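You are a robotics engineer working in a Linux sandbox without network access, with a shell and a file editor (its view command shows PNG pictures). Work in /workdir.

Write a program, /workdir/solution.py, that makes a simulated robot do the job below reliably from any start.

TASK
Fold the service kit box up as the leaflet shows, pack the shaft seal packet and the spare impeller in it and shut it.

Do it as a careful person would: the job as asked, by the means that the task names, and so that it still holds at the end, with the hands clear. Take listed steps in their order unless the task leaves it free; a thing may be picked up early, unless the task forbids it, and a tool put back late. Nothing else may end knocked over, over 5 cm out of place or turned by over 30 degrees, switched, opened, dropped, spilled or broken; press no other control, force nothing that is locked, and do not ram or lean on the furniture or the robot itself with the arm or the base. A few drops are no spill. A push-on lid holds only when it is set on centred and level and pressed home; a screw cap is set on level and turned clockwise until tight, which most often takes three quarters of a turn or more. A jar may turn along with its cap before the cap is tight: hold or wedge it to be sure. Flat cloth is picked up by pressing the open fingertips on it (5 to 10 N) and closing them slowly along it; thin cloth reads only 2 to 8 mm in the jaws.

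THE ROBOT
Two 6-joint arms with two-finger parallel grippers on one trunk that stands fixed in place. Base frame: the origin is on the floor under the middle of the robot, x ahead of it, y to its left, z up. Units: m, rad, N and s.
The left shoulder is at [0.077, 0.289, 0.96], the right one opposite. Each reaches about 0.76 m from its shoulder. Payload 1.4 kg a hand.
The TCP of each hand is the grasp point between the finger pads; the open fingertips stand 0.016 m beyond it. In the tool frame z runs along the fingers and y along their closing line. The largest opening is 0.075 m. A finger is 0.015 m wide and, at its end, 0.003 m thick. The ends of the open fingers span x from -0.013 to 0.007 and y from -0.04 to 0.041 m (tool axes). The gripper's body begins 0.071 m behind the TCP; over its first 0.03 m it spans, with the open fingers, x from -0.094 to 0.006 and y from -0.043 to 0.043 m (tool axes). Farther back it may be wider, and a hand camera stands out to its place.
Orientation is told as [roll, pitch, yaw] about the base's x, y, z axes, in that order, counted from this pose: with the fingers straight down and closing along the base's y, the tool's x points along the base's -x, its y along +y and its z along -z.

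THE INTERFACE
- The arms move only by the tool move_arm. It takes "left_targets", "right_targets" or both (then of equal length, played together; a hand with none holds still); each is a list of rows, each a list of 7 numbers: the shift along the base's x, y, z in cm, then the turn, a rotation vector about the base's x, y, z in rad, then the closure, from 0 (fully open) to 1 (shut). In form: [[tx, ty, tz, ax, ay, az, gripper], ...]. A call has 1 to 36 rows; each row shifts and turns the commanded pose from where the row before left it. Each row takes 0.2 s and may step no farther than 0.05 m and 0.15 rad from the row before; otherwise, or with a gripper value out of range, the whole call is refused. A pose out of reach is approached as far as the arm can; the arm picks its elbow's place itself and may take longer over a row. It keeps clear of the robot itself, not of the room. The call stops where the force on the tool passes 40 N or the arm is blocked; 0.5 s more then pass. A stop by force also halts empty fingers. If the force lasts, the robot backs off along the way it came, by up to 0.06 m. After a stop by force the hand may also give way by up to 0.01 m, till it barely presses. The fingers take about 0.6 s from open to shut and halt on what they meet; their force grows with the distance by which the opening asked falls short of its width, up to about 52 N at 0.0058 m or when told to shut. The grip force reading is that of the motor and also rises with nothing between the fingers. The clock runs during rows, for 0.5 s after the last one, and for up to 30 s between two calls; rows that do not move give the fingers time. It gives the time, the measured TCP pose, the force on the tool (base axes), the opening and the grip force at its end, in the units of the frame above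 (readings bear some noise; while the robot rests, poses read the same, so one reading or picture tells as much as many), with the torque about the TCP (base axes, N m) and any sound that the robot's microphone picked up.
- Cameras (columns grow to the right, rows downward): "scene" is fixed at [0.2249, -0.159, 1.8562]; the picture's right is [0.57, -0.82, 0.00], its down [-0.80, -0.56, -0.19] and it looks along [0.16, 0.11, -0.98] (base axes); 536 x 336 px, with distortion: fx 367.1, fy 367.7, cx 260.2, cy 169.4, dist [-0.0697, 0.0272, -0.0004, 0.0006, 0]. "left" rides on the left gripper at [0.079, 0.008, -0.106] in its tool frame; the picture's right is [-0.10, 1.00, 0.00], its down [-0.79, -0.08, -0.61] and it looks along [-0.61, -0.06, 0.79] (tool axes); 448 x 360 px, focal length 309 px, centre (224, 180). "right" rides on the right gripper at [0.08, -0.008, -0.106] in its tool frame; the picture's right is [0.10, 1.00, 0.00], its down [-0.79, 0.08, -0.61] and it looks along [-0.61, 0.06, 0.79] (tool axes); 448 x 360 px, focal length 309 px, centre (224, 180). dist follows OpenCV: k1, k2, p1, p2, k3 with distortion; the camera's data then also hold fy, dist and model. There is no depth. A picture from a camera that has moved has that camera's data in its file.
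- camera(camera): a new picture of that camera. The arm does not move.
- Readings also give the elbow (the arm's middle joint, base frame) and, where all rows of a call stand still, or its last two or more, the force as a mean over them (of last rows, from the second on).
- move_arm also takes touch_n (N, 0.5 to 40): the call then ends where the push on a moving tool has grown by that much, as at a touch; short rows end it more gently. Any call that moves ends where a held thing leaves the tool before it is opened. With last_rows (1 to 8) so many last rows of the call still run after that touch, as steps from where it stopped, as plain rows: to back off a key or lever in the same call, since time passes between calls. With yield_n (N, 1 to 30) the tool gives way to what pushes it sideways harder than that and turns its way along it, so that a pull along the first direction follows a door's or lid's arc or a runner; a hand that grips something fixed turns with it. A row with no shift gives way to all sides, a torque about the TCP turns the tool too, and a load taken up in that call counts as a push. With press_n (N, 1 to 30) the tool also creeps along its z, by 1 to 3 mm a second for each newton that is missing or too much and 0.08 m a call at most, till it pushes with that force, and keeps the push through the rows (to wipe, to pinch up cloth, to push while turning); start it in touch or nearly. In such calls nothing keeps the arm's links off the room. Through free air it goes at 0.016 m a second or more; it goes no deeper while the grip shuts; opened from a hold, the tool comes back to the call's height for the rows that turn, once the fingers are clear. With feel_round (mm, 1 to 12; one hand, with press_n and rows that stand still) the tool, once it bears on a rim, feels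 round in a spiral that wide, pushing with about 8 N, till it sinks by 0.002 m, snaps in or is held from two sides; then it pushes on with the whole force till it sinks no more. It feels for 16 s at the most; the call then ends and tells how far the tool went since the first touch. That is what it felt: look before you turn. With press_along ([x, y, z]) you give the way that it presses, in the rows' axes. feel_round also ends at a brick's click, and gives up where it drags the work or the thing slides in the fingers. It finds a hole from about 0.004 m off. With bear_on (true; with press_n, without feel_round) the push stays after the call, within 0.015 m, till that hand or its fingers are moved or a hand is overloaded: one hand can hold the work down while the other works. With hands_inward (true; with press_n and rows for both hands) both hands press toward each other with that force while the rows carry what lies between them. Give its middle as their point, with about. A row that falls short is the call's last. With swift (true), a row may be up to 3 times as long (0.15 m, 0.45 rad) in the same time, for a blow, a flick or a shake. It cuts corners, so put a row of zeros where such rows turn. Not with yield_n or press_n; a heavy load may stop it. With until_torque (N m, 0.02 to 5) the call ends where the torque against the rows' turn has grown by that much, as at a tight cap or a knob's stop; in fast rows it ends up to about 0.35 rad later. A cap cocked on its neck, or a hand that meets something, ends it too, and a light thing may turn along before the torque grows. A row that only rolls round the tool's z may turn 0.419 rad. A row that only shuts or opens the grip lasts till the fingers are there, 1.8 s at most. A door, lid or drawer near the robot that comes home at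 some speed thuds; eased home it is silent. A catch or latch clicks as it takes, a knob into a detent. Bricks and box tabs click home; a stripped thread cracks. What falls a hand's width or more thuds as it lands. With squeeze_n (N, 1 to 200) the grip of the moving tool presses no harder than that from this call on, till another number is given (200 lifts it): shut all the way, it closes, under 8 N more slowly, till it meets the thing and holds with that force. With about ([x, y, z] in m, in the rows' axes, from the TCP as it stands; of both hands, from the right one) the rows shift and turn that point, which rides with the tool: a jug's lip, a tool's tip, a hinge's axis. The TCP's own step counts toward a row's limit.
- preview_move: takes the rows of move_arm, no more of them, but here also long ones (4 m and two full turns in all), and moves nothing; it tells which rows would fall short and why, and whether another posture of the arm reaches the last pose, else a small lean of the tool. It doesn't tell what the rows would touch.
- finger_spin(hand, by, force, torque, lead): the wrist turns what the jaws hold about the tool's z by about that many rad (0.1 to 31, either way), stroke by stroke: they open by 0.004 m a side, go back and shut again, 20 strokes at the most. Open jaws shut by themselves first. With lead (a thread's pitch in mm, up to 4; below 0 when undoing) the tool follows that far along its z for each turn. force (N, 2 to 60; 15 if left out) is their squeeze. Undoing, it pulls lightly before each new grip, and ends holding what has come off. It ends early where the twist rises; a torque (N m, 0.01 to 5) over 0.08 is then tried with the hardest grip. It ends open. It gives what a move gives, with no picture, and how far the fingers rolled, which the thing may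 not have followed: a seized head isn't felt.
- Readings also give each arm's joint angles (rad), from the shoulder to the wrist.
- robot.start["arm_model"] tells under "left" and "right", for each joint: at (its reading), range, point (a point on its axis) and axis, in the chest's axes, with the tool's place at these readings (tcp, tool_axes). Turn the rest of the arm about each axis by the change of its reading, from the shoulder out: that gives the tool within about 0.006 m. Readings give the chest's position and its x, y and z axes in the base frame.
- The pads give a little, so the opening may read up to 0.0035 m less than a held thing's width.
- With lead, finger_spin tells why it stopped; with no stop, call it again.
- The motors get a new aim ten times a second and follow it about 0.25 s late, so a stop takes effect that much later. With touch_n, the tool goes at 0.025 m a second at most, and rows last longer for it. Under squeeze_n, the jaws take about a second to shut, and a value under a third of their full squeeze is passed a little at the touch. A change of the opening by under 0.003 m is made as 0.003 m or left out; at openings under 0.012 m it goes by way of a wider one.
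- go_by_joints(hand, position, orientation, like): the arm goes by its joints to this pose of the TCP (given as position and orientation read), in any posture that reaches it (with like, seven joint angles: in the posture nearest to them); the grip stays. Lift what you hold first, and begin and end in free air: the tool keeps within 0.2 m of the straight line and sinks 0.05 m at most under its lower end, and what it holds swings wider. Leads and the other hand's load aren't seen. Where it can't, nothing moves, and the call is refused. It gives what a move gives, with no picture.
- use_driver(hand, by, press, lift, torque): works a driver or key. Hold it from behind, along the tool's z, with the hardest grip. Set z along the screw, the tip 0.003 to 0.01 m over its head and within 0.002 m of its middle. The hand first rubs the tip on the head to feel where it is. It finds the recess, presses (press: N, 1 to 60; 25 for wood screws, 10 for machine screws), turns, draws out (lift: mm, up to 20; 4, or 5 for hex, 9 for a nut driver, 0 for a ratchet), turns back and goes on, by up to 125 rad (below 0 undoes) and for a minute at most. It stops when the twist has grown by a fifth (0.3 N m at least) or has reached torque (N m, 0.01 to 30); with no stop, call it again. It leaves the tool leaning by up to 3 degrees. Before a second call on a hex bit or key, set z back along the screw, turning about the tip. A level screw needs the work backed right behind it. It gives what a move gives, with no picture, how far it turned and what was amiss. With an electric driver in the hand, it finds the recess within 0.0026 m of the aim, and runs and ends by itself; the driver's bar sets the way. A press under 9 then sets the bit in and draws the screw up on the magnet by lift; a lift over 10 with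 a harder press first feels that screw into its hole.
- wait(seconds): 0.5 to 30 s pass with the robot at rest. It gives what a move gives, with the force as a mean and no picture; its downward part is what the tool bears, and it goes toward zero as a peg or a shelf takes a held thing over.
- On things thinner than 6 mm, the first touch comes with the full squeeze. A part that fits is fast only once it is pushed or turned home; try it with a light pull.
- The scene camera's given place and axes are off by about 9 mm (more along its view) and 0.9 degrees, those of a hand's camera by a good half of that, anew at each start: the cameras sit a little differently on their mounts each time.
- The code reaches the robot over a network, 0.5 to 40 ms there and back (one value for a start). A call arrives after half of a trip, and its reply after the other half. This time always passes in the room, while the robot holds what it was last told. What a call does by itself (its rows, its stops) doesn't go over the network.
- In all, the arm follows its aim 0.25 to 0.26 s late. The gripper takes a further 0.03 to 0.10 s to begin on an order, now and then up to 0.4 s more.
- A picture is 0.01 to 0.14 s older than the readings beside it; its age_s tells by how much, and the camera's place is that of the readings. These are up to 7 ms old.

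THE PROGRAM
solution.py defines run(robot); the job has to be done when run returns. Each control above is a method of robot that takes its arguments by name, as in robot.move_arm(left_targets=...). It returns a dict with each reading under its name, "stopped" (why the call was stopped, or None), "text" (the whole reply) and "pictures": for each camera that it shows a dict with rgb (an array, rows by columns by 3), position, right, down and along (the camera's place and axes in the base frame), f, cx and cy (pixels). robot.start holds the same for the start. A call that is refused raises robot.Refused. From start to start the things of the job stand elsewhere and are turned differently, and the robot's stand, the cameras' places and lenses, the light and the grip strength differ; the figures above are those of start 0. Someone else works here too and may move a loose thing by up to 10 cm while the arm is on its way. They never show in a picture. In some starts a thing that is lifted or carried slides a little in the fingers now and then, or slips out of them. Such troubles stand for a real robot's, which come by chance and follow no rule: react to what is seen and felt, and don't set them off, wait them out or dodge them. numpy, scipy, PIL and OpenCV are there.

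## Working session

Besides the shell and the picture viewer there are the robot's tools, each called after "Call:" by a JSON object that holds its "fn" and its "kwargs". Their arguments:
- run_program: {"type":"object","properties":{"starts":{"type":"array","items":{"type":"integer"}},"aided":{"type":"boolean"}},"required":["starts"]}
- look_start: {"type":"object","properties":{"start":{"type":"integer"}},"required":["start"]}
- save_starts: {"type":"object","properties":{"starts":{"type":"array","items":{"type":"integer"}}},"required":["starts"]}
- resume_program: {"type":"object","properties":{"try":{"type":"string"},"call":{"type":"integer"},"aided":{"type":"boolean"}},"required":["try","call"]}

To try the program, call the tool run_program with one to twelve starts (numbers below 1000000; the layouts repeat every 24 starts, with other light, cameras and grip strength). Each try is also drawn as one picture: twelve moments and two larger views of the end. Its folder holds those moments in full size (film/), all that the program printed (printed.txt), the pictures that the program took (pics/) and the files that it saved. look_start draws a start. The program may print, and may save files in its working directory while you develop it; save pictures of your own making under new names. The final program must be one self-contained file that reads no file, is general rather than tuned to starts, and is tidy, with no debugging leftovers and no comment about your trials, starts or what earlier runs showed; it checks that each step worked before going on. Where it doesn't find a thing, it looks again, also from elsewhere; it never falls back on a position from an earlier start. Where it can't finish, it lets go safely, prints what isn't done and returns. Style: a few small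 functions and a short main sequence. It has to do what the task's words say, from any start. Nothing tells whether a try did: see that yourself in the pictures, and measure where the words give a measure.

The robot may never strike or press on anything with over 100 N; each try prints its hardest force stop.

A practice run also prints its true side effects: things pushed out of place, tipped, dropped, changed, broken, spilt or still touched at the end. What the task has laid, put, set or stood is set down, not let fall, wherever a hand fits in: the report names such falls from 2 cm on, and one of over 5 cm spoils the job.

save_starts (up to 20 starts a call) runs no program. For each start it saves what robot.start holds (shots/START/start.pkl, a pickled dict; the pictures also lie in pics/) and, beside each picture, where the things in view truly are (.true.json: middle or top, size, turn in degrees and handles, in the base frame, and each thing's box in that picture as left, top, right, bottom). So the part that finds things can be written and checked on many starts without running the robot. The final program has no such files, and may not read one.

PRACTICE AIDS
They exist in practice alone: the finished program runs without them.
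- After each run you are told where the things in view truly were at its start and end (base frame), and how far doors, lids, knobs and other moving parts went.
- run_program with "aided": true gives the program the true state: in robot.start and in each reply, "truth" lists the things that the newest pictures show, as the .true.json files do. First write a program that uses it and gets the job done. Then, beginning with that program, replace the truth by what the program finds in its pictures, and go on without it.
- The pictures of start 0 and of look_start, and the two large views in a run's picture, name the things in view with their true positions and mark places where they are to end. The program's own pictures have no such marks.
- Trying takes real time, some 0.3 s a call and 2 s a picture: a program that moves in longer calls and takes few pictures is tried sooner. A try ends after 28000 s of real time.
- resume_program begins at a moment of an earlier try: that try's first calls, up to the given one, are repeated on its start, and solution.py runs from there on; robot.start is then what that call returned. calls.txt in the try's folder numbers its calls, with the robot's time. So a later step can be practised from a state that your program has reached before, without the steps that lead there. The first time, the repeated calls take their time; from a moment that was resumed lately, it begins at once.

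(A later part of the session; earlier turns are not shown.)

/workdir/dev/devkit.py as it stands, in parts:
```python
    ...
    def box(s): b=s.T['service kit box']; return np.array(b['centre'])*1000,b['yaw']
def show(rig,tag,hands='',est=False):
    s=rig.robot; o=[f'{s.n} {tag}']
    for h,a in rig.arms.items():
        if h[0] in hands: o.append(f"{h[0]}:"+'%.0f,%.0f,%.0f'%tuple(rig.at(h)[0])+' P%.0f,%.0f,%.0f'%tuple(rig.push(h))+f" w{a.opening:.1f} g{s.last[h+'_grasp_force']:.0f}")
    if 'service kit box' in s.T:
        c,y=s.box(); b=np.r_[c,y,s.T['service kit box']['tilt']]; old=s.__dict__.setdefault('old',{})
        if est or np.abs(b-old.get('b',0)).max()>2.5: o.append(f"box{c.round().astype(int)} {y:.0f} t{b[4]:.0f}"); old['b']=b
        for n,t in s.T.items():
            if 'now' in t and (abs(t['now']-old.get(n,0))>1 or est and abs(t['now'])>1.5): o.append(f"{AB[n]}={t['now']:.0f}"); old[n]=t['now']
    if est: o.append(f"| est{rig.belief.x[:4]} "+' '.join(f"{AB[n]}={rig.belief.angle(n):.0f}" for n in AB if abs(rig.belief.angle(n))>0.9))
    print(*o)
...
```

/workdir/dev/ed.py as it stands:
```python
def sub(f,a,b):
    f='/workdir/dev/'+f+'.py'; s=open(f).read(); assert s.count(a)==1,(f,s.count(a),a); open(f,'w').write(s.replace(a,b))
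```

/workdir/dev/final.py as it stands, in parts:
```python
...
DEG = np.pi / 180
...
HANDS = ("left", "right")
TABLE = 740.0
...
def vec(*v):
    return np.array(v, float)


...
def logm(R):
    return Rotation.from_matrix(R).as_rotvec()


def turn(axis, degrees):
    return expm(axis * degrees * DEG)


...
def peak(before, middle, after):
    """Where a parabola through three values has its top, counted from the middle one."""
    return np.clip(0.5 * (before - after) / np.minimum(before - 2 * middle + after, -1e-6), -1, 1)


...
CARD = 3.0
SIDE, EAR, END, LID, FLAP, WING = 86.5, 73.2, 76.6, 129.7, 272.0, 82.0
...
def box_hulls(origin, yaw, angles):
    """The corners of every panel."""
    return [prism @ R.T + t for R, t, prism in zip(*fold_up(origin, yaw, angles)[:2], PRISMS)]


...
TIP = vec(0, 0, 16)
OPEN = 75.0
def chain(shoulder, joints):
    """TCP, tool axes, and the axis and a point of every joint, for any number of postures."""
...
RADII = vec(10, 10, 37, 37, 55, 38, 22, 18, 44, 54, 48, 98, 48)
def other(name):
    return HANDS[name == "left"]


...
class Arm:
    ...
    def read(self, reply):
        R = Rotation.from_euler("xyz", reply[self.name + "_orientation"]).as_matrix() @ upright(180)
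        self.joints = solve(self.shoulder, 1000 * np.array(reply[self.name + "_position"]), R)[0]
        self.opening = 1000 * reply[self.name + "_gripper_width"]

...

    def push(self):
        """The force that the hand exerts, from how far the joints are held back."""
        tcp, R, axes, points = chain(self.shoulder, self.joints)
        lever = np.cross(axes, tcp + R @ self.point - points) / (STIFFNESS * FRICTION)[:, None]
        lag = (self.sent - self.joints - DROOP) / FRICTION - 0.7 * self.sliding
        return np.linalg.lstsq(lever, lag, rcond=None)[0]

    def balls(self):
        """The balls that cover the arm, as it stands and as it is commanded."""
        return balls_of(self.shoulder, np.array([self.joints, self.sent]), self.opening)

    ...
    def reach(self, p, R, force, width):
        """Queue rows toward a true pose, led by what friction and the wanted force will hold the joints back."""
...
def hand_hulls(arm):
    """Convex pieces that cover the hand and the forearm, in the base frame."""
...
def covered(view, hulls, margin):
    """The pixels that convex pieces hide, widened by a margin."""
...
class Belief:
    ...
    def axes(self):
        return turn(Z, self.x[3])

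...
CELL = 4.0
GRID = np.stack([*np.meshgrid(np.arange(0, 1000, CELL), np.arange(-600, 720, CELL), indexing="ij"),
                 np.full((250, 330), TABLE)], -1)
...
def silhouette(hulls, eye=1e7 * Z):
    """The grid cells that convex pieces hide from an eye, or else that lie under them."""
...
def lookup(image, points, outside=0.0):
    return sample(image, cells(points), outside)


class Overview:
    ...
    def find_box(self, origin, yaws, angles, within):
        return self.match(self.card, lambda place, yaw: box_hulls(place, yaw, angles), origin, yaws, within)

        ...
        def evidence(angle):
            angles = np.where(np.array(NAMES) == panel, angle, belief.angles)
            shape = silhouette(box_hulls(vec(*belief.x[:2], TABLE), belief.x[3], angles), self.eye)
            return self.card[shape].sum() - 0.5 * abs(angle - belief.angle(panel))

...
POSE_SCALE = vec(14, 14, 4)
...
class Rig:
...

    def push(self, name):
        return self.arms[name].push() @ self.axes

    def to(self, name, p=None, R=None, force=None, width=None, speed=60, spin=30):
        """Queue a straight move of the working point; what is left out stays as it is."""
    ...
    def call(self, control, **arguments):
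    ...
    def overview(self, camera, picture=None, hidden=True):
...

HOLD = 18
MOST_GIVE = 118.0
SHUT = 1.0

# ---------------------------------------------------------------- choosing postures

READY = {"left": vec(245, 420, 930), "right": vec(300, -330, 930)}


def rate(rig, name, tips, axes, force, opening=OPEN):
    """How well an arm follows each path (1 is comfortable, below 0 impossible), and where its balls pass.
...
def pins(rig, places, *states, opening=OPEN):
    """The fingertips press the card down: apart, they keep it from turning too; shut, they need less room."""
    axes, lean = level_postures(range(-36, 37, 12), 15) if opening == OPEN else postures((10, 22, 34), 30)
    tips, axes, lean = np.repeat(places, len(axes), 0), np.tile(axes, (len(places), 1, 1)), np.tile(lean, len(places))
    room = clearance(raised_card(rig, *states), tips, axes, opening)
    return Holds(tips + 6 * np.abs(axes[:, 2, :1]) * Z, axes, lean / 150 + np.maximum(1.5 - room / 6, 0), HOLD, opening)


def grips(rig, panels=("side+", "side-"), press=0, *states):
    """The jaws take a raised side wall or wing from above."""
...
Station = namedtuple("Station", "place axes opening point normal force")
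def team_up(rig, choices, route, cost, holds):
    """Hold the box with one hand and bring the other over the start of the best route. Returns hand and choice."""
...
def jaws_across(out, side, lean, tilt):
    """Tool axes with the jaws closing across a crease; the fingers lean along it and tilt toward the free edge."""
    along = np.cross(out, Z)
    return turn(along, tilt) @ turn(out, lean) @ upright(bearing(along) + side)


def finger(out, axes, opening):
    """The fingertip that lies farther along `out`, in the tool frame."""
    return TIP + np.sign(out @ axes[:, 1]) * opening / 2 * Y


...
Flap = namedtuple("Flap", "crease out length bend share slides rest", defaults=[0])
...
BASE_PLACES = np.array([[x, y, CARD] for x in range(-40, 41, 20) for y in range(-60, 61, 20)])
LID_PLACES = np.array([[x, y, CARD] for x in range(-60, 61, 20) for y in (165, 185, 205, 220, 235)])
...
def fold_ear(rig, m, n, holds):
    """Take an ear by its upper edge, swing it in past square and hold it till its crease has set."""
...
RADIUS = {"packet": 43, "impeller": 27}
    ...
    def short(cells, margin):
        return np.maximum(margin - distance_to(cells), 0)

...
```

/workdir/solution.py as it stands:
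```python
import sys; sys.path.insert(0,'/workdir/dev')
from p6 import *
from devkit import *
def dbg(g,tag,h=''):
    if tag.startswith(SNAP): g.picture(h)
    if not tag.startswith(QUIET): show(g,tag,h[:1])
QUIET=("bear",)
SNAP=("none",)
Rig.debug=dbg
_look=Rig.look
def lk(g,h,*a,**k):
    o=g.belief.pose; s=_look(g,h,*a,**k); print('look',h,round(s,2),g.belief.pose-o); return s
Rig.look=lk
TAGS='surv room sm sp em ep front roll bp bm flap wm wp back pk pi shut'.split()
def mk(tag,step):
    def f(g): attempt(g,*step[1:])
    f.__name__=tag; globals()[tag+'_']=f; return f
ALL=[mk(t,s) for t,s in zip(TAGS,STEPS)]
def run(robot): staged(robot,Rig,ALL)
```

```bash
cd /workdir/dev; python - <<'E'
from ed import sub
sub('p2','''    def push(self, name):
        return self.arms[name].push() @ self.axes

''','')
s=open('p1.py').read()
a=s.index('    def push(self):'); b=s.index('    def balls(self):')
open('p1.py','w').write(s[:a]+s[b:])
d=open('devkit.py').read()
d=d.replace("def show(rig,tag","""def push(rig,h):
    import p1
    a=rig.arms[h]; tcp,R,axes,points=p1.chain(a.shoulder,a.joints)
    lever=np.cross(axes,tcp+R@a.point-points)/(p1.STIFFNESS*p1.FRICTION)[:,None]
    lag=(a.sent-a.joints-p1.DROOP)/p1.FRICTION-0.7*a.sliding
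    return np.linalg.lstsq(lever,lag,rcond=None)[0]@rig.axes
def show(rig,tag""").replace("rig.push(h)","push(rig,h)")
open('devkit.py','w').write(d)
sub('p3','''HOLD = 18
MOST_GIVE = 118.0
SHUT = 1.0

# ---------------------------------------------------------------- choosing postures

READY =''','''
# ---------------------------------------------------------------- choosing postures

# the force that holds the card down, how far a command may lead the hand, and the opening of shut, empty jaws
HOLD, MOST_GIVE, SHUT = 18, 118.0, 1.0
READY =''')
E
cd ..; python dev/build.py; awk 'length>120{print FNR": "$0}' dev/final.py
```

```text
2391 lines; longest 139 42 over 120
494:         hidden = covered(view, hand_hulls(self.arms[name])[:3] + hand_hulls(self.arms[other(name)]), 8).astype(np.float32)
649:             response = cv2.filter2D(evidence.astype(np.float32), -1, kernel, anchor=(int(column - left), int(row - top)),
653:                 best = response[i, j], yaw, GRID[i, j] + CELL * vec(peak(*response[i - 1:i + 2, j]), peak(*response[i, j - 1:j + 2]), 0)
757:         leaflet = 0.9 * lookup(self.leaflet_distance, balls[..., :10, :] - (z[..., None] - TABLE) * self.leaflet_lean, 999)
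795:             reply = self.call("move_arm", **{name + "_targets": [row for row, _ in part] for name, part in parts.items()}, **options)
798:             for hand, row, metres in re.findall(r"(left|right) hand out of reach[^(]*\(row (\d+):[^)]*short by ([\d.]+) m", reply["text"]):
943:     options = [option for option in map(usable, product(range(-180, 61, 60), range(-160, 81, 40))) if len(option[1]) > 4]
1074:                        np.array([-holds.press * Z, 0 * Z, brace - holds.press * Z]), vec(holds.opening, OPEN, holds.opening))
1175:     place, yaw, agrees = rig.overview("scene").find_box(belief.origin, belief.x[3] + np.arange(-40, 41, 2), belief.angles, 160)
1242:     gap = (np.linalg.norm(balls[0][:, None, :, :, None] - balls[1][:, :, None], axis=-1) - RADII - RADII[:, None]).min((2, 3, 4))
1287:         return station._replace(place=station.place * [1, 1, 0] + max(80, station.place[2] + 40) * Z, opening=OPEN, force=0 * Z)
1390: FLAPS = {"flap": Flap(FLAP * Y, Y, 44.7, 4.2, 0.62, (-35, 0, 35)), "front": Flap(-END * Y, -Y, 109.2, 2.3, 1, (-12, 0, 12))}
1415:         push = bend * np.clip((angle - rest) / (0.575 * rest + 10), 0, np.interp(angle, (35, 70, 85, 108), (1, share, share, 1)))
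1416:         stations.append(Station(crease + place, axes, opening, finger(out, axes, opening), T @ Z if angle < 50 else None,
1569: # the angles of the front wall, its top and its inner wall; how far along that one finger pushes; how hard ahead and down
1576: ROLL_IN = [(90, 78, 9, 26, 2.5, 3, 13), (90, 80, 9, 26, 4.5, 3, 6), (90, 82, 9, 26, 5.5, 3, 0), (90, 84, 9, 26, 5.5, 3, 0),
1577:            (90, 88, 10, 26, 5, 4.5, 0), (90, 90, 14, 28, 4, 5.5, 0), (90, 90, 22, 30, 3, 6, 0), (90, 90, 32, 32, 2, 6, 0),
1631:     return Station(place - (back @ normal).max() * normal, axes, opening, finger(Y, axes, opening), None, vec(0, ahead, -down))
1635:     """Push the front wall upright, roll its inner wall over the ears and squeeze the two together till the tabs click."""
1640:     name, choice = team_up(rig, choices, route, [(lean / 35) ** 2 + abs(slide) / 300 for slide, _, lean in choices], holds)
1827:             rig.items[item] = rig.origin + rig.axes @ (goal * [1, 1, 0]), rig.items[item][1] + logm(put @ axes.T)[2] / DEG
1840:     for name, roll, lean, toward, far in product(HANDS, (90, -90), range(38, 69, 6), range(-60, 61, 15), range(50, 211, 40)):
1847:         gap = min((cdist(balls[:4].reshape(-1, 3), card).min(1) - np.tile(RADII, 4)).min() + 35, lookup(room, path).min())
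1887:             + short(rig.leaflet | later, RADIUS[item] + 35) / 45 + np.linalg.norm(GRID - rig.items[item][0], axis=2) / 1500)
1960:             stations.append(Station(R @ vec(slide, FLAP + 22, CARD / 2) + t, jaws_across(Y, side, lean, back + flap - 90),
1991:     return Station(place, axes, SHUT, TIP + 4 * np.sign(-axes[1, 1]) * Y, None, push * R @ (Z - 0.45 * (radius > 40) * Y))
2031:     score = rate(rig, name, np.array([[s.place for s in r] for r in routes]), np.array([[s.axes for s in r] for r in routes]),
2032:                  np.array([s.force for s in routes[0]]), SHUT)[0] - [(c[2] / 35) ** 2 + abs(c[0]) / 300 for c in choices]
2037: LOWER = [(42, 0, 125, 0), (54, 0, 125, 0.1), (64, 0, 125, 0.45), (74, 0, 125, 0.8), (83, 0, 125, 1.1), (90, 0, 125, 1.3),
2038:          (90, 5, 112, 1.4), (90, 12, 98, 2), (90, 20, 85, 2.7), (90, 28, 73, 3.15), (90, 36, 63, 3.65), (90, 43, 55, 4.2),
2042:                (90, 50, 8, 4.6), (90, 51, 20, 4.4), (90, 53, 32, 4), (90, 55, 42, 3.6), (90, 56, 46, 3.6), (90, 57, 46, 3.6)]
2044: TUCK = [(42, 54, 0), (53, 56, 0), (60, 62, 150), (60, 70, 200), (60, 78, 200), (61, 86, 205), (62, 94, 230), (63, 101, 250),
2193:     "sides": ([(405, 70, 62), (400, 0, 60), (385, 160, 55), (455, 130, 75), (430, 20, 74), (360, 50, 58), (420, 170, 64)],
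2195:     "ear-": ([(405, 70, 55), (400, -70, 25), (400, 60, 28), (500, -40, 30), (385, 160, 55), (440, 110, 68), (380, 0, 62)],
2197:     "ear+": ([(375, -10, 12), (345, -60, 30), (345, 50, 12), (350, 85, -5), (400, -60, 15), (400, 35, -5), (425, -20, -5)],
2199:     "front": ([(412, 60, 27), (350, -50, 30), (360, 130, 20), (420, 130, 30), (470, 50, 20), (450, -50, 0), (370, 90, 0)],
2203:     "flap": ([(412, 60, 27), (405, -60, 25), (405, 95, 28), (420, 110, 40), (500, -50, 22), (490, 50, 28), (420, -60, 40)],
2205:     "wing-": ([(485, 0, 39), (440, -80, 42), (445, 110, 45), (480, 130, 55), (560, -50, 29), (560, 10, 36), (510, -70, 32)],
2207:     "wing+": ([(485, 0, 39), (434, -70, 25), (434, 35, 25), (470, 35, 38), (525, -30, 40), (500, 40, 41), (445, -10, 12)],
2231:     cost = overhang / 12 + (np.maximum(70 - leaflet, 0) / 30) ** 2 + np.linalg.norm((poses - corners[0]) / POSE_SCALE, axis=1) / 15
2238:     return silhouette([hull for x, y, yaw in np.linspace(start, goal, 8) for hull in box_hulls(vec(x, y, TABLE), yaw, angles)])
2304:     fold_ear(rig, m, n, grips(rig) if (m, n) == (1, 1) else pins(rig, np.r_[BASE_PLACES[::2], LID_PLACES], {panel: 141}))
```

```bash
cd /workdir/dev; python - <<'E'
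from ed import sub
sub('p3','# the angles of the front wall, its top and its inner wall; how far along that one finger pushes; how hard ahead and down','# the angles of the front wall, its top and its inner wall; how far along that a finger pushes; how hard ahead and down')
sub('p3','''"""Push the front wall upright, roll its inner wall over the ears and squeeze the two together till the tabs click."""''','''"""Push the front wall upright, roll its inner wall over the ears and squeeze the two till the tabs click."""''')
sub('p3','''ROLL_IN = [(90, 78, 9, 26, 2.5, 3, 13), (90, 80, 9, 26, 4.5, 3, 6), (90, 82, 9, 26, 5.5, 3, 0), (90, 84, 9, 26, 5.5, 3, 0),
           (90, 88, 10, 26, 5, 4.5, 0), (90, 90, 14, 28, 4, 5.5, 0), (90, 90, 22, 30, 3, 6, 0), (90, 90, 32, 32, 2, 6, 0),
           (90, 90, 42, 35, 1, 5.5, 0), (90, 90, 50, 39, 0, 5, 0), (90, 90, 57, 43, 0, 4, 0), (90, 90, 62, 46, 0, 3, 0)]''',
'''ROLL_IN = [(90, 78, 9, 26, 2.5, 3, 13), (90, 80, 9, 26, 4.5, 3, 6), (90, 82, 9, 26, 5.5, 3, 0),
           (90, 84, 9, 26, 5.5, 3, 0), (90, 88, 10, 26, 5, 4.5, 0), (90, 90, 14, 28, 4, 5.5, 0),
           (90, 90, 22, 30, 3, 6, 0), (90, 90, 32, 32, 2, 6, 0), (90, 90, 42, 35, 1, 5.5, 0),
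           (90, 90, 50, 39, 0, 5, 0), (90, 90, 57, 43, 0, 4, 0), (90, 90, 62, 46, 0, 3, 0)]''')
sub('p5','''LOWER = [(42, 0, 125, 0), (54, 0, 125, 0.1), (64, 0, 125, 0.45), (74, 0, 125, 0.8), (83, 0, 125, 1.1), (90, 0, 125, 1.3),
         (90, 5, 112, 1.4), (90, 12, 98, 2), (90, 20, 85, 2.7), (90, 28, 73, 3.15), (90, 36, 63, 3.65), (90, 43, 55, 4.2),
         (90, 48, 50, 4.6), (90, 54, 44, 5.2)]''','''LOWER = [(42, 0, 125, 0), (54, 0, 125, 0.1), (64, 0, 125, 0.45), (74, 0, 125, 0.8), (83, 0, 125, 1.1),
         (90, 0, 125, 1.3), (90, 5, 112, 1.4), (90, 12, 98, 2), (90, 20, 85, 2.7), (90, 28, 73, 3.15),
         (90, 36, 63, 3.65), (90, 43, 55, 4.2), (90, 48, 50, 4.6), (90, 54, 44, 5.2)]''')
sub('p5','''LOWER_AGAIN = [(44, 50, 8, 0), (54, 50, 8, 0.5), (63, 50, 8, 1.5), (72, 50, 8, 2.5), (80, 50, 8, 3.5), (86, 50, 8, 4.2),
               (90, 50, 8, 4.6), (90, 51, 20, 4.4), (90, 53, 32, 4), (90, 55, 42, 3.6), (90, 56, 46, 3.6), (90, 57, 46, 3.6)]''',
'''LOWER_AGAIN = [(44, 50, 8, 0), (54, 50, 8, 0.5), (63, 50, 8, 1.5), (72, 50, 8, 2.5),
               (80, 50, 8, 3.5), (86, 50, 8, 4.2), (90, 50, 8, 4.6), (90, 51, 20, 4.4),
               (90, 53, 32, 4), (90, 55, 42, 3.6), (90, 56, 46, 3.6), (90, 57, 46, 3.6)]''')
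sub('p5','''TUCK = [(42, 54, 0), (53, 56, 0), (60, 62, 150), (60, 70, 200), (60, 78, 200), (61, 86, 205), (62, 94, 230), (63, 101, 250),
        (65, 105, 250), (69, 105, 250), (73, 103, 250), (77, 101, 250)]''','''TUCK = [(42, 54, 0), (53, 56, 0), (60, 62, 150), (60, 70, 200), (60, 78, 200), (61, 86, 205),
        (62, 94, 230), (63, 101, 250), (65, 105, 250), (69, 105, 250), (73, 103, 250), (77, 101, 250)]''')
sub('p6','''    "sides": ([(405, 70, 62), (400, 0, 60), (385, 160, 55), (455, 130, 75), (430, 20, 74), (360, 50, 58), (420, 170, 64)],
              [(-149, 0, 35), (149, 0, 35), (0, 50, 60)]),
    "ear-": ([(405, 70, 55), (400, -70, 25), (400, 60, 28), (500, -40, 30), (385, 160, 55), (440, 110, 68), (380, 0, 62)],
             [(0, 20, 60)]),
    "ear+": ([(375, -10, 12), (345, -60, 30), (345, 50, 12), (350, 85, -5), (400, -60, 15), (400, 35, -5), (425, -20, -5)],
             [(0, 20, 60), (0, 160, 40)]),
    "front": ([(412, 60, 27), (350, -50, 30), (360, 130, 20), (420, 130, 30), (470, 50, 20), (450, -50, 0), (370, 90, 0)],
              [(0, -195, 35), (-45, -72, 20), (0, 20, 60)]),
    "back ear+": ([(412, 60, 27), (360, -40, 30), (370, 130, 10), (435, 50, 25), (430, 135, 25), (400, 130, 42)],
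                  [(0, 20, 60)]),
    "flap": ([(412, 60, 27), (405, -60, 25), (405, 95, 28), (420, 110, 40), (500, -50, 22), (490, 50, 28), (420, -60, 40)],
             [(0, 326, 35), (0, 200, 60), (0, 0, 50)]),
    "wing-": ([(485, 0, 39), (440, -80, 42), (445, 110, 45), (480, 130, 55), (560, -50, 29), (560, 10, 36), (510, -70, 32)],
              [(-136, 215, 35), (0, 0, 50)]),
    "wing+": ([(485, 0, 39), (434, -70, 25), (434, 35, 25), (470, 35, 38), (525, -30, 40), (500, 40, 41), (445, -10, 12)],
              [(0, 215, 60), (0, 0, 50)]),
    "back": ([(422, 48, 8), (400, 130, 5), (455, 50, 8), (450, 130, 20), (440, -30, 0), (360, -40, 7), (435, 85, 15),
              (365, -60, 0)],
             [(-86, 0, 15), (0, 0, 60)]),
    "lid": ([(415, 30, 12), (360, -60, 25), (360, 85, 15), (420, 70, 25), (460, -10, 10), (440, -60, 0), (400, 40, 0),
             (440, 55, 8)],
            [(-60, -60, 15), (0, 0, 60)]),''','''    "sides": ([(405, 70, 62), (400, 0, 60), (385, 160, 55), (455, 130, 75), (430, 20, 74), (360, 50, 58),
               (420, 170, 64)], [(-149, 0, 35), (149, 0, 35), (0, 50, 60)]),
    "ear-": ([(405, 70, 55), (400, -70, 25), (400, 60, 28), (500, -40, 30), (385, 160, 55), (440, 110, 68),
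              (380, 0, 62)], [(0, 20, 60)]),
    "ear+": ([(375, -10, 12), (345, -60, 30), (345, 50, 12), (350, 85, -5), (400, -60, 15), (400, 35, -5),
              (425, -20, -5)], [(0, 20, 60), (0, 160, 40)]),
    "front": ([(412, 60, 27), (350, -50, 30), (360, 130, 20), (420, 130, 30), (470, 50, 20), (450, -50, 0),
               (370, 90, 0)], [(0, -195, 35), (-45, -72, 20), (0, 20, 60)]),
    "back ear+": ([(412, 60, 27), (360, -40, 30), (370, 130, 10), (435, 50, 25), (430, 135, 25),
                   (400, 130, 42)], [(0, 20, 60)]),
    "flap": ([(412, 60, 27), (405, -60, 25), (405, 95, 28), (420, 110, 40), (500, -50, 22), (490, 50, 28),
              (420, -60, 40)], [(0, 326, 35), (0, 200, 60), (0, 0, 50)]),
    "wing-": ([(485, 0, 39), (440, -80, 42), (445, 110, 45), (480, 130, 55), (560, -50, 29), (560, 10, 36),
               (510, -70, 32)], [(-136, 215, 35), (0, 0, 50)]),
    "wing+": ([(485, 0, 39), (434, -70, 25), (434, 35, 25), (470, 35, 38), (525, -30, 40), (500, 40, 41),
               (445, -10, 12)], [(0, 215, 60), (0, 0, 50)]),
    "back": ([(422, 48, 8), (400, 130, 5), (455, 50, 8), (450, 130, 20), (440, -30, 0), (360, -40, 7), (435, 85, 15),
              (365, -60, 0)], [(-86, 0, 15), (0, 0, 60)]),
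    "lid": ([(415, 30, 12), (360, -60, 25), (360, 85, 15), (420, 70, 25), (460, -10, 10), (440, -60, 0), (400, 40, 0),
             (440, 55, 8)], [(-60, -60, 15), (0, 0, 60)]),''')
sub('p2','''            reply = self.call("move_arm", **{name + "_targets": [row for row, _ in part] for name, part in parts.items()}, **options)
''','''            targets = {name + "_targets": [row for row, _ in part] for name, part in parts.items()}
            reply = self.call("move_arm", **targets, **options)
''')
sub('p2','''re.findall(r"(left|right) hand out of reach[^(]*\\(row (\\d+):[^)]*short by ([\\d.]+) m", reply["text"])''','''FELL_SHORT.findall(reply["text"])''')
sub('p2','POSE_SCALE = vec(14, 14, 4)\n','POSE_SCALE = vec(14, 14, 4)\nFELL_SHORT = re.compile(r"(left|right) hand out of reach[^(]*\\(row (\\d+):[^)]*short by ([\\d.]+) m")\n')
sub('p1b','''                best = response[i, j], yaw, GRID[i, j] + CELL * vec(peak(*response[i - 1:i + 2, j]), peak(*response[i, j - 1:j + 2]), 0)
''','''                fraction = vec(peak(*response[i - 1:i + 2, j]), peak(*response[i, j - 1:j + 2]), 0)
                best = response[i, j], yaw, GRID[i, j] + CELL * fraction
''')
sub('p1b','''            response = cv2.filter2D(evidence.astype(np.float32), -1, kernel, anchor=(int(column - left), int(row - top)),
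                                    borderType=cv2.BORDER_CONSTANT)''','''            response = cv2.filter2D(evidence.astype(np.float32), -1, kernel,
                                    anchor=(int(column - left), int(row - top)), borderType=cv2.BORDER_CONSTANT)''')
sub('p1','''        hidden = covered(view, hand_hulls(self.arms[name])[:3] + hand_hulls(self.arms[other(name)]), 8).astype(np.float32)
''','''        hands = hand_hulls(self.arms[name])[:3] + hand_hulls(self.arms[other(name)])
        hidden = covered(view, hands, 8).astype(np.float32)
''')
sub('p2','''        leaflet = 0.9 * lookup(self.leaflet_distance, balls[..., :10, :] - (z[..., None] - TABLE) * self.leaflet_lean, 999)
''','''        below = balls[..., :10, :] - (z[..., None] - TABLE) * self.leaflet_lean
        leaflet = 0.9 * lookup(self.leaflet_distance, below, 999)
''')
sub('p2','''    options = [option for option in map(usable, product(range(-180, 61, 60), range(-160, 81, 40))) if len(option[1]) > 4]
''','''    spots = product(range(-180, 61, 60), range(-160, 81, 40))
    options = [option for option in map(usable, spots) if len(option[1]) > 4]
''')
sub('p3','''        hold, b = rate(rig, other(name), holds.tips[:, None] + [0 * Z, 70 * Z, 0 * Z], np.stack([holds.axes] * 3, 1),
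                       np.array([-holds.press * Z, 0 * Z, brace - holds.press * Z]), vec(holds.opening, OPEN, holds.opening))''','''        hold, b = rate(rig, other(name), holds.tips[:, None] + [0 * Z, 70 * Z, 0 * Z], np.stack([holds.axes] * 3, 1),
                       np.array([-holds.press * Z, 0 * Z, brace - holds.press * Z]),
                       vec(holds.opening, OPEN, holds.opening))''')
sub('p3','''    belief = rig.belief
    place, yaw, agrees = rig.overview("scene").find_box(belief.origin, belief.x[3] + np.arange(-40, 41, 2), belief.angles, 160)
''','''    belief, turns = rig.belief, np.arange(-40, 41, 2)
    place, yaw, agrees = rig.overview("scene").find_box(belief.origin, belief.x[3] + turns, belief.angles, 160)
''')
sub('p3','''    gap = (np.linalg.norm(balls[0][:, None, :, :, None] - balls[1][:, :, None], axis=-1) - RADII - RADII[:, None]).min((2, 3, 4))
''','''    apart = np.linalg.norm(balls[0][:, None, :, :, None] - balls[1][:, :, None], axis=-1)
    gap = (apart - RADII - RADII[:, None]).min((2, 3, 4))
''')
sub('p3','''        return station._replace(place=station.place * [1, 1, 0] + max(80, station.place[2] + 40) * Z, opening=OPEN, force=0 * Z)
''','''        place = station.place * [1, 1, 0] + max(80, station.place[2] + 40) * Z
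        return station._replace(place=place, opening=OPEN, force=0 * Z)
''')
sub('p3','''FLAPS = {"flap": Flap(FLAP * Y, Y, 44.7, 4.2, 0.62, (-35, 0, 35)), "front": Flap(-END * Y, -Y, 109.2, 2.3, 1, (-12, 0, 12))}''','''FLAPS = {"flap": Flap(FLAP * Y, Y, 44.7, 4.2, 0.62, (-35, 0, 35)),
         "front": Flap(-END * Y, -Y, 109.2, 2.3, 1, (-12, 0, 12))}''')
sub('p3','''        push = bend * np.clip((angle - rest) / (0.575 * rest + 10), 0, np.interp(angle, (35, 70, 85, 108), (1, share, share, 1)))
        stations.append(Station(crease + place, axes, opening, finger(out, axes, opening), T @ Z if angle < 50 else None,
                                push * T @ (Z - np.interp(angle, (35, 70), (1, 0)) * out)))''','''        most = np.interp(angle, (35, 70, 85, 108), (1, share, share, 1))
        push = bend * np.clip((angle - rest) / (0.575 * rest + 10), 0, most)
        normal, force = T @ Z if angle < 50 else None, push * T @ (Z - np.interp(angle, (35, 70), (1, 0)) * out)
        stations.append(Station(crease + place, axes, opening, finger(out, axes, opening), normal, force))''')
sub('p3','''    return Station(place - (back @ normal).max() * normal, axes, opening, finger(Y, axes, opening), None, vec(0, ahead, -down))''','''    place = place - (back @ normal).max() * normal
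    return Station(place, axes, opening, finger(Y, axes, opening), None, vec(0, ahead, -down))''')
sub('p3','''    name, choice = team_up(rig, choices, route, [(lean / 35) ** 2 + abs(slide) / 300 for slide, _, lean in choices], holds)
''','''    cost = [(lean / 35) ** 2 + abs(slide) / 300 for slide, _, lean in choices]
    name, choice = team_up(rig, choices, route, cost, holds)
''')
sub('p4','''            rig.items[item] = rig.origin + rig.axes @ (goal * [1, 1, 0]), rig.items[item][1] + logm(put @ axes.T)[2] / DEG
''','''            yaw = rig.items[item][1] + logm(put @ axes.T)[2] / DEG
            rig.items[item] = rig.origin + rig.axes @ (goal * [1, 1, 0]), yaw
''')
sub('p4','''    for name, roll, lean, toward, far in product(HANDS, (90, -90), range(38, 69, 6), range(-60, 61, 15), range(50, 211, 40)):
''','''    choices = product(HANDS, (90, -90), range(38, 69, 6), range(-60, 61, 15), range(50, 211, 40))
    for name, roll, lean, toward, far in choices:
''')
sub('p4','''        gap = min((cdist(balls[:4].reshape(-1, 3), card).min(1) - np.tile(RADII, 4)).min() + 35, lookup(room, path).min())
''','''        off_card = (cdist(balls[:4].reshape(-1, 3), card).min(1) - np.tile(RADII, 4)).min()
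        gap = min(off_card + 35, lookup(room, path).min())
''')
sub('p4','''            + short(rig.leaflet | later, RADIUS[item] + 35) / 45 + np.linalg.norm(GRID - rig.items[item][0], axis=2) / 1500)''','''            + short(rig.leaflet | later, RADIUS[item] + 35) / 45
            + np.linalg.norm(GRID - rig.items[item][0], axis=2) / 1500)''')
sub('p5','''            stations.append(Station(R @ vec(slide, FLAP + 22, CARD / 2) + t, jaws_across(Y, side, lean, back + flap - 90),
                                    0 if k else 66, TIP, None, min(back / 12, 1.3) * turn(X, back) @ Z))''','''            place, axes = R @ vec(slide, FLAP + 22, CARD / 2) + t, jaws_across(Y, side, lean, back + flap - 90)
            stations.append(Station(place, axes, 0 if k else 66, TIP, None, min(back / 12, 1.3) * turn(X, back) @ Z))''')
sub('p5','''    return Station(place, axes, SHUT, TIP + 4 * np.sign(-axes[1, 1]) * Y, None, push * R @ (Z - 0.45 * (radius > 40) * Y))''','''    force = push * R @ (Z - 0.45 * (radius > 40) * Y)
    return Station(place, axes, SHUT, TIP + 4 * np.sign(-axes[1, 1]) * Y, None, force)''')
sub('p5','''    score = rate(rig, name, np.array([[s.place for s in r] for r in routes]), np.array([[s.axes for s in r] for r in routes]),
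                 np.array([s.force for s in routes[0]]), SHUT)[0] - [(c[2] / 35) ** 2 + abs(c[0]) / 300 for c in choices]
''','''    tips, axes = np.array([[s.place for s in r] for r in routes]), np.array([[s.axes for s in r] for r in routes])
    cost = [(lean / 35) ** 2 + abs(slide) / 300 for slide, _, lean, *_ in choices]
    score = rate(rig, name, tips, axes, np.array([s.force for s in routes[0]]), SHUT)[0] - cost
''')
sub('p6','''    cost = overhang / 12 + (np.maximum(70 - leaflet, 0) / 30) ** 2 + np.linalg.norm((poses - corners[0]) / POSE_SCALE, axis=1) / 15
''','''    unhandy = np.linalg.norm((poses - corners[0]) / POSE_SCALE, axis=1)
    cost = overhang / 12 + (np.maximum(70 - leaflet, 0) / 30) ** 2 + unhandy / 15
''')
sub('p6','''    return silhouette([hull for x, y, yaw in np.linspace(start, goal, 8) for hull in box_hulls(vec(x, y, TABLE), yaw, angles)])''','''    poses = np.linspace(start, goal, 8)
    return silhouette([hull for x, y, yaw in poses for hull in box_hulls(vec(x, y, TABLE), yaw, angles)])''')
sub('p6','''    fold_ear(rig, m, n, grips(rig) if (m, n) == (1, 1) else pins(rig, np.r_[BASE_PLACES[::2], LID_PLACES], {panel: 141}))''','''    holds = grips(rig) if (m, n) == (1, 1) else pins(rig, np.r_[BASE_PLACES[::2], LID_PLACES], {panel: 141})
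    fold_ear(rig, m, n, holds)''')
E
grep -n "^import\|^from" p2.py; cd ..; python dev/build.py; awk 'length>120{print FNR": "$0}' dev/final.py; timeout 500 python dev/dry.py 132_start1313_surv room sm sp em ep front 2>&1 | cut -c1-160 | tail -12; timeout 500 python dev/dry.py 132_start1313_roll bp bm flap wm wp back 2>&1 | cut -c1-160 | tail -12
```

```text
1:from p1b import *
2:import re
3:from itertools import product
4:from scipy.spatial.distance import cdist
2413 lines; longest 120 0 over 120
share 0.96 left (0, 180, 0, -28) hold [-20.   40.    6.5] [ 5.9 -0.  -8.1] [-8.1  0.  -5.9]
coarse 90.52 == sp 0.9 75 [ 578. -232.] [ 611. -119.]
share 1.66 right (180, 12, 8) hold [ 40. 205.   3.] [  0.   0. -10.] [7.1 7.1 0. ]
coarse 87.98 == em 1.0 43 [ 578. -232.] [ 611. -119.]
bring ear+ [423.5  87.5  66.1] [374.5  -9.9  12.1]
slide left 1.46 [-86.5  -9.6  26.5] [-109.     5.3    0. ] -54
share 1.8 right (0, 0, 8) hold [ 40. 205.   3.] [  0.   0. -10.] [-8.7  5.   0. ]
coarse 87.98 == ep 1.3 64 [ 578. -232.] [ 611. -119.]
bring front [374.6 -10.   12.1] [411.5  60.6  26.9]
slide left 1.46 [-86.5  -9.6  26.5] [50.9 61.3  0. ] 15
share 1.9 right (-12, 0, 6, -28) hold [ 0.  55.   6.5] [-0.  -5.9 -8.1] [ 0.   8.1 -5.9]
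coarse 52.42 == front 0.8 64 [ 578. -232.] [ 611. -119.]
bring wing- [411.4  52.6  26.6] [484.5  -0.1  39.1]
slide left 1.47 [-86.5  48.   26.5] [ 41.8 -79.8   0. ] 12
share 1.88 right (-20, 0, -6, -28) hold [ 80.  220.    4.2] [-1.5  1.5 -9.8] [-6.9  6.9  2.1]
coarse 90.52 == wm 1.7 92 [ 578. -232.] [ 611. -119.]
share 1.63 left (-20, 180, 6, -28) hold [-30. 197.   3.] [ 1.7  0.  -9.8] [ -0. -10.  -0.]
  GAP 14 lift_edge;coarse 90.52 == wp 0.8 77 [ 578. -232.] [ 611. -119.]
bring back [484.5  -0.   39.1] [421.9  48.9   8.4]
slide left 1.43 [-86.5  48.   26.5] [-17.7  77.5   0. ] -31
share 0.97 left (0, 180, -12) hold [-86.5  -9.6  26.5] [ 0.   6.4 -7.7] [-0.  -7.7 -6.4]
left 0.96 (0, 180, 0, -27)
peer left 0.96 [165.   0.]
coarse 42.0 == back 0.7 90 [ 578. -232.] [ 611. -119.]
```

```bash
cd /workdir; timeout 500 python dev/dry.py 132_start1313_back pk 2>&1 | cut -c1-160 | tail -5; timeout 500 python dev/dry.py 132_start1313_pi shut 2>&1 | cut -c1-160 | tail -5;  timeout 500 python dev/dry.py 132_start1313_front roll 2>&1 | cut -c1-160 | tail -5; python dev/build.py; cp dev/final.py solution.py; cp dev/final.py dev/final_133.py; python -c "import solution"; cd dev; for p in 1 1b 2 3 4 5 6; do cp p$p.py p${p}_133.py; done
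```

```text
peer left 0.98 [150   0]
carry packet left 1.12 [ 1.2 -0.2  1. ] [ 1.7 -0.3 -9.8] [30.2  3.   4. ] [-9.8  0.  -1.7]
carry packet left 1.12 [ 1.2 -0.2  1. ] [ 1.7 -0.3 -9.8] [30.2  3.   4. ] [-9.8  0.  -1.7]
peer left 0.98 [150   0]
== pk 1.5 136 [ 611. -119.]
left 0.95 (0, 180, 0)
right 0.96 (0, 0, 0)
peer right 0.96 [195.   0.]
coarse 90.0 == shut 0.6 86
share 1.5 right (0, 0, 6) hold [ 0.  55.   6.5] [-0.  -5.9 -8.1] [ 0.   8.1 -5.9]
== roll 0.6 83 [ 578. -232.] [ 611. -119.]
2413 lines; longest 120 0 over 120
```

Call:
{"fn": "run_program", "kwargs": {"starts": [2016,2017,2018,2019,2020,2021,2022,2023,2024,2025,2026,2027]}}

```text
start 2016: the program ran to its end; ended at 1092 s after 540 calls; force stops 0; side effects: none; picture: runs/133_start2016/film.png
truly, at the start (base frame, m): service kit box middle [0.338, 0.105, 0.741], turned 45.0 degrees; shaft seal packet middle [0.613, -0.237, 0.749], turned -173.0 degrees; service kit box inside top [0.337, 0.106, 0.743], turned 45.0 degrees; spare impeller middle [0.562, -0.062, 0.748], turned 34.0 degrees; service kit box right side middle [0.418, 0.185, 0.741], turned to -0.0 degrees (shut 90.0, open 0.0); service kit box right back ear middle [0.344, 0.257, 0.741], turned to 0.0 degrees (shut 90.0, open 0.0); service kit box back wall middle [0.265, 0.177, 0.741], turned to -0.0 degrees (shut 90.0, open 0.0); service kit box right front ear middle [0.491, 0.113, 0.741], turned to -0.0 degrees (shut 90.0, open 0.0); service kit box front wall middle [0.412, 0.032, 0.741], turned to -0.0 degrees (shut 90.0, open 0.0); service kit box wall top middle [0.433, 0.011, 0.741], turned to -0.0 degrees (shut 90.0, open 0.0); service kit box left side middle [0.259, 0.024, 0.741], turned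 to -0.0 degrees (shut 90.0, open 0.0); service kit box right lid wing middle [0.264, 0.321, 0.741], turned to 0.0 degrees (shut 90.0, open 0.0); service kit box lid middle [0.195, 0.246, 0.741], turned to 0.0 degrees (shut 90.0, open 0.0); service kit box left back ear middle [0.186, 0.096, 0.741], turned to 0.0 degrees (shut 90.0, open 0.0); service kit box inner wall middle [0.454, -0.009, 0.741], turned to -0.0 degrees (shut 90.0, open 0.0); service kit box left front ear middle [0.332, -0.048, 0.741], turned to -0.0 degrees (shut 90.0, open 0.0)
truly, at the end (base frame, m): service kit box middle [0.418, 0.038, 0.741], turned 11.0 degrees; shaft seal packet middle [0.447, 0.048, 0.752], turned -166.0 degrees; service kit box inside top [0.418, 0.039, 0.743], turned 11.0 degrees; spare impeller middle [0.375, 0.034, 0.751], turned 19.0 degrees; service kit box wall top middle [0.432, -0.034, 0.795], turned to 86.2 degrees (shut 90.0, open 0.0); service kit box front wall middle [0.433, -0.038, 0.768], turned to 89.5 degrees (shut 90.0, open 0.0); service kit box left back ear middle [0.348, 0.099, 0.768], turned to 89.5 degrees (shut 90.0, open 0.0); service kit box inner wall middle [0.431, -0.031, 0.769], turned to 93.0 degrees (shut 90.0, open 0.0); service kit box lid flap middle [0.431, -0.026, 0.775], turned to 88.1 degrees (shut 90.0, open 0.0); leaflet middle [0.608, 0.331, 0.873], turned -62.0 degrees; service kit box left side middle [0.333, 0.021, 0.768], turned to 89.8 degrees (shut 90.0, open 0.0); service kit box right back ear middle [0.46, 0.121, 0.768], turned to 89.5 degrees (shut 90.0, open 0.0); service kit box right front ear middle [0.488, -0.023, 0.768], turned to 89.6 degrees (shut 90.0, open 0.0); service kit box lid middle [0.417, 0.045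, 0.796], turned to 91.5 degrees (shut 90.0, open 0.0)
truly, parts that move: service kit box right side turns from 90 (shut) to 0 (open) degrees: -0 at the start, -0 to 151.3 on the way, 89.6 at the end; service kit box right back ear turns from 90 (shut) to 0 (open) degrees: 0 at the start, -45.9 to 147.6 on the way, 89.5 at the end; service kit box back wall turns from 90 (shut) to 0 (open) degrees: -0 at the start, -1 to 90.5 on the way, 87.6 at the end; service kit box right front ear turns from 90 (shut) to 0 (open) degrees: -0 at the start, -46 to 148.3 on the way, 89.6 at the end; service kit box front wall turns from 90 (shut) to 0 (open) degrees: -0 at the start, -0.1 to 90.5 on the way, 89.5 at the end; service kit box wall top turns from 90 (shut) to 0 (open) degrees: -0 at the start, -0.3 to 98.4 on the way, 86.2 at the end; service kit box left side turns from 90 (shut) to 0 (open) degrees: -0 at the start, -0 to 156.3 on the way, 89.8 at the end; service kit box right lid wing turns from 90 (shut) to 0 (open) degrees: 0 at the start, 0 to 171.8 on the way, 98.7 at the end

start 2017: the program ran to its end; ended at 1315 s after 645 calls; force stops 0; side effects: none; picture: runs/133_start2017/film.png
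truly, at the start (base frame, m): service kit box middle [0.421, 0.169, 0.741], turned 25.0 degrees; shaft seal packet middle [0.524, -0.183, 0.749], turned -166.0 degrees; service kit box inside top [0.42, 0.171, 0.743], turned 25.0 degrees; spare impeller middle [0.451, -0.123, 0.748], turned 144.0 degrees; service kit box left back ear middle [0.275, 0.214, 0.741], turned to 0.0 degrees (shut 90.0, open 0.0); service kit box left side middle [0.319, 0.121, 0.741], turned to -0.0 degrees (shut 90.0, open 0.0); service kit box back wall middle [0.377, 0.263, 0.741], turned to -0.0 degrees (shut 90.0, open 0.0); service kit box left lid wing middle [0.241, 0.31, 0.741], turned to 0.0 degrees (shut 90.0, open 0.0); service kit box left front ear middle [0.363, 0.028, 0.741], turned to -0.0 degrees (shut 90.0, open 0.0); service kit box lid middle [0.335, 0.351, 0.741], turned to 0.0 degrees (shut 90.0, open 0.0); service kit box front wall middle [0.465, 0.076, 0.741], turned to -0.0 degrees (shut 90.0, open 0.0); service kit box wall top middle [0.478, 0.049, 0.741], turned to -0.0 degrees (shut 90.0, open 0.0); service kit box right back ear middle [0.479, 0.311, 0.741], turned to 0.0 degrees (shut 90.0, open 0.0); service kit box right side middle [0.523, 0.218, 0.741], turned to -0.0 degrees (shut 90.0, open 0.0); service kit box inner wall middle [0.491, 0.023, 0.741], turned to -0.0 degrees (shut 90.0, open 0.0); service kit box right lid wing middle [0.426, 0.398, 0.741], turned to 0.0 degrees (shut 90.0, open 0.0)
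truly, at the end (base frame, m): service kit box middle [0.422, 0.037, 0.741], turned 7.0 degrees; shaft seal packet middle [0.455, 0.046, 0.752], turned -172.0 degrees; service kit box inside top [0.422, 0.039, 0.743], turned 7.0 degrees; spare impeller middle [0.386, 0.034, 0.751], turned 141.0 degrees; service kit box wall top middle [0.432, -0.036, 0.795], turned to 82.7 degrees (shut 90.0, open 0.0); service kit box front wall middle [0.432, -0.039, 0.768], turned to 89.5 degrees (shut 90.0, open 0.0); service kit box inner wall middle [0.431, -0.032, 0.769], turned to 96.4 degrees (shut 90.0, open 0.0); service kit box lid flap middle [0.431, -0.027, 0.773], turned to 87.6 degrees (shut 90.0, open 0.0); service kit box left back ear middle [0.356, 0.103, 0.768], turned to 89.5 degrees (shut 90.0, open 0.0); leaflet middle [0.614, 0.429, 0.873], turned -37.0 degrees; service kit box right front ear middle [0.489, -0.028, 0.768], turned to 89.6 degrees (shut 90.0, open 0.0); service kit box left side middle [0.337, 0.026, 0.768], turned to 90.1 degrees (shut 90.0, open 0.0); service kit box left lid wing middle [0.34, 0.03, 0.775], turned to 88.3 degrees (shut 90.0, open 0.0); service kit box right back ear middle [0.47, 0.117, 0.768], turned to 89.5 degrees (shut 90.0, open 0.0); service kit box lid middle [0.421, 0.044, 0.795], turned to 92.1 degrees (shut 90.0, open 0.0)
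truly, parts that move: service kit box left back ear turns from 90 (shut) to 0 (open) degrees: 0 at the start, -47.6 to 147.5 on the way, 89.5 at the end; service kit box left side turns from 90 (shut) to 0 (open) degrees: -0 at the start, -0 to 151.7 on the way, 90.1 at the end; service kit box back wall turns from 90 (shut) to 0 (open) degrees: -0 at the start, -1.8 to 90.5 on the way, 87.6 at the end; service kit box left lid wing turns from 90 (shut) to 0 (open) degrees: 0 at the start, 0 to 152.9 on the way, 88.3 at the end; service kit box left front ear turns from 90 (shut) to 0 (open) degrees: -0 at the start, -47.6 to 147.8 on the way, 89.6 at the end; service kit box lid turns from 90 (shut) to 0 (open) degrees: 0 at the start, -0.5 to 92.2 on the way, 92.1 at the end; service kit box front wall turns from 90 (shut) to 0 (open) degrees: -0 at the start, -0 to 90.5 on the way, 89.5 at the end; service kit box wall top turns from 90 (shut) to 0 (open) degrees: -0 at the start, -0.1 to 98.4 on the way, 82.7 at the end

start 2018: the program ran to its end; ended at 1290 s after 624 calls; force stops 0; side effects: none; picture: runs/133_start2018/film.png
truly, at the start (base frame, m): service kit box middle [0.512, 0.149, 0.741], turned 35.0 degrees; shaft seal packet middle [0.584, -0.113, 0.749], turned -133.0 degrees; service kit box inside top [0.511, 0.151, 0.743], turned 35.0 degrees; spare impeller middle [0.399, -0.137, 0.748], turned 58.0 degrees; service kit box lid flap middle [0.345, 0.392, 0.741], turned to 0.0 degrees (shut 90.0, open 0.0); service kit box lid middle [0.398, 0.315, 0.741], turned to -0.0 degrees (shut 90.0, open 0.0); service kit box left lid wing middle [0.311, 0.26, 0.741], turned to 0.0 degrees (shut 90.0, open 0.0);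 service kit box right lid wing middle [0.48, 0.376, 0.741], turned to 0.0 degrees (shut 90.0, open 0.0); service kit box back wall middle [0.453, 0.235, 0.741], turned to -0.0 degrees (shut 90.0, open 0.0); service kit box left back ear middle [0.36, 0.17, 0.741], turned to 0.0 degrees (shut 90.0, open 0.0); service kit box right back ear middle [0.547, 0.298, 0.741], turned to 0.0 degrees (shut 90.0, open 0.0)
truly, at the end (base frame, m): service kit box middle [0.426, 0.038, 0.741], turned 7.0 degrees; shaft seal packet middle [0.452, 0.044, 0.752], turned -175.0 degrees; service kit box inside top [0.425, 0.04, 0.743], turned 7.0 degrees; spare impeller middle [0.39, 0.038, 0.751], turned 40.0 degrees; service kit box wall top middle [0.434, -0.035, 0.795], turned to 86.4 degrees (shut 90.0, open 0.0); service kit box front wall middle [0.434, -0.038, 0.768], turned to 89.5 degrees (shut 90.0, open 0.0); service kit box left back ear middle [0.36, 0.105, 0.768], turned to 89.5 degrees (shut 90.0, open 0.0); service kit box inner wall middle [0.434, -0.031, 0.769], turned to 92.8 degrees (shut 90.0, open 0.0); service kit box lid flap middle [0.433, -0.026, 0.774], turned to 87.9 degrees (shut 90.0, open 0.0); service kit box back wall middle [0.417, 0.116, 0.768], turned to 87.6 degrees (shut 90.0, open 0.0); service kit box right front ear middle [0.491, -0.028, 0.768], turned to 89.6 degrees (shut 90.0, open 0.0); service kit box left side middle [0.34, 0.029, 0.768], turned to 90.3 degrees (shut 90.0, open 0.0); service kit box right back ear middle [0.474, 0.118, 0.768], turned to 89.5 degrees (shut 90.0, open 0.0); service kit box lid middle [0.425, 0.046, 0.795], turned to 91.8 degrees (shut 90.0, open 0.0)
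truly, parts that move: service kit box lid flap turns from 90 (shut) to 0 (open) degrees: 0 at the start, 0 to 133.7 on the way, 87.9 at the end; service kit box lid turns from 90 (shut) to 0 (open) degrees: -0 at the start, -0.6 to 92.2 on the way, 91.8 at the end; service kit box left lid wing turns from 90 (shut) to 0 (open) degrees: 0 at the start, 0 to 159.5 on the way, 92 at the end; service kit box right lid wing turns from 90 (shut) to 0 (open) degrees: 0 at the start, -0.1 to 166.9 on the way, 94.3 at the end; service kit box back wall turns from 90 (shut) to 0 (open) degrees: -0 at the start, -1.6 to 90.5 on the way, 87.6 at the end; service kit box left back ear turns from 90 (shut) to 0 (open) degrees: 0 at the start, -35.8 to 147.8 on the way, 89.5 at the end; service kit box right back ear turns from 90 (shut) to 0 (open) degrees: 0 at the start, -52.5 to 147.1 on the way, 89.5 at the end; service kit box left side turns from 90 (shut) to 0 (open) degrees: -0 at the start, -0.1 to 148.7 on the way, 90.3 at the end

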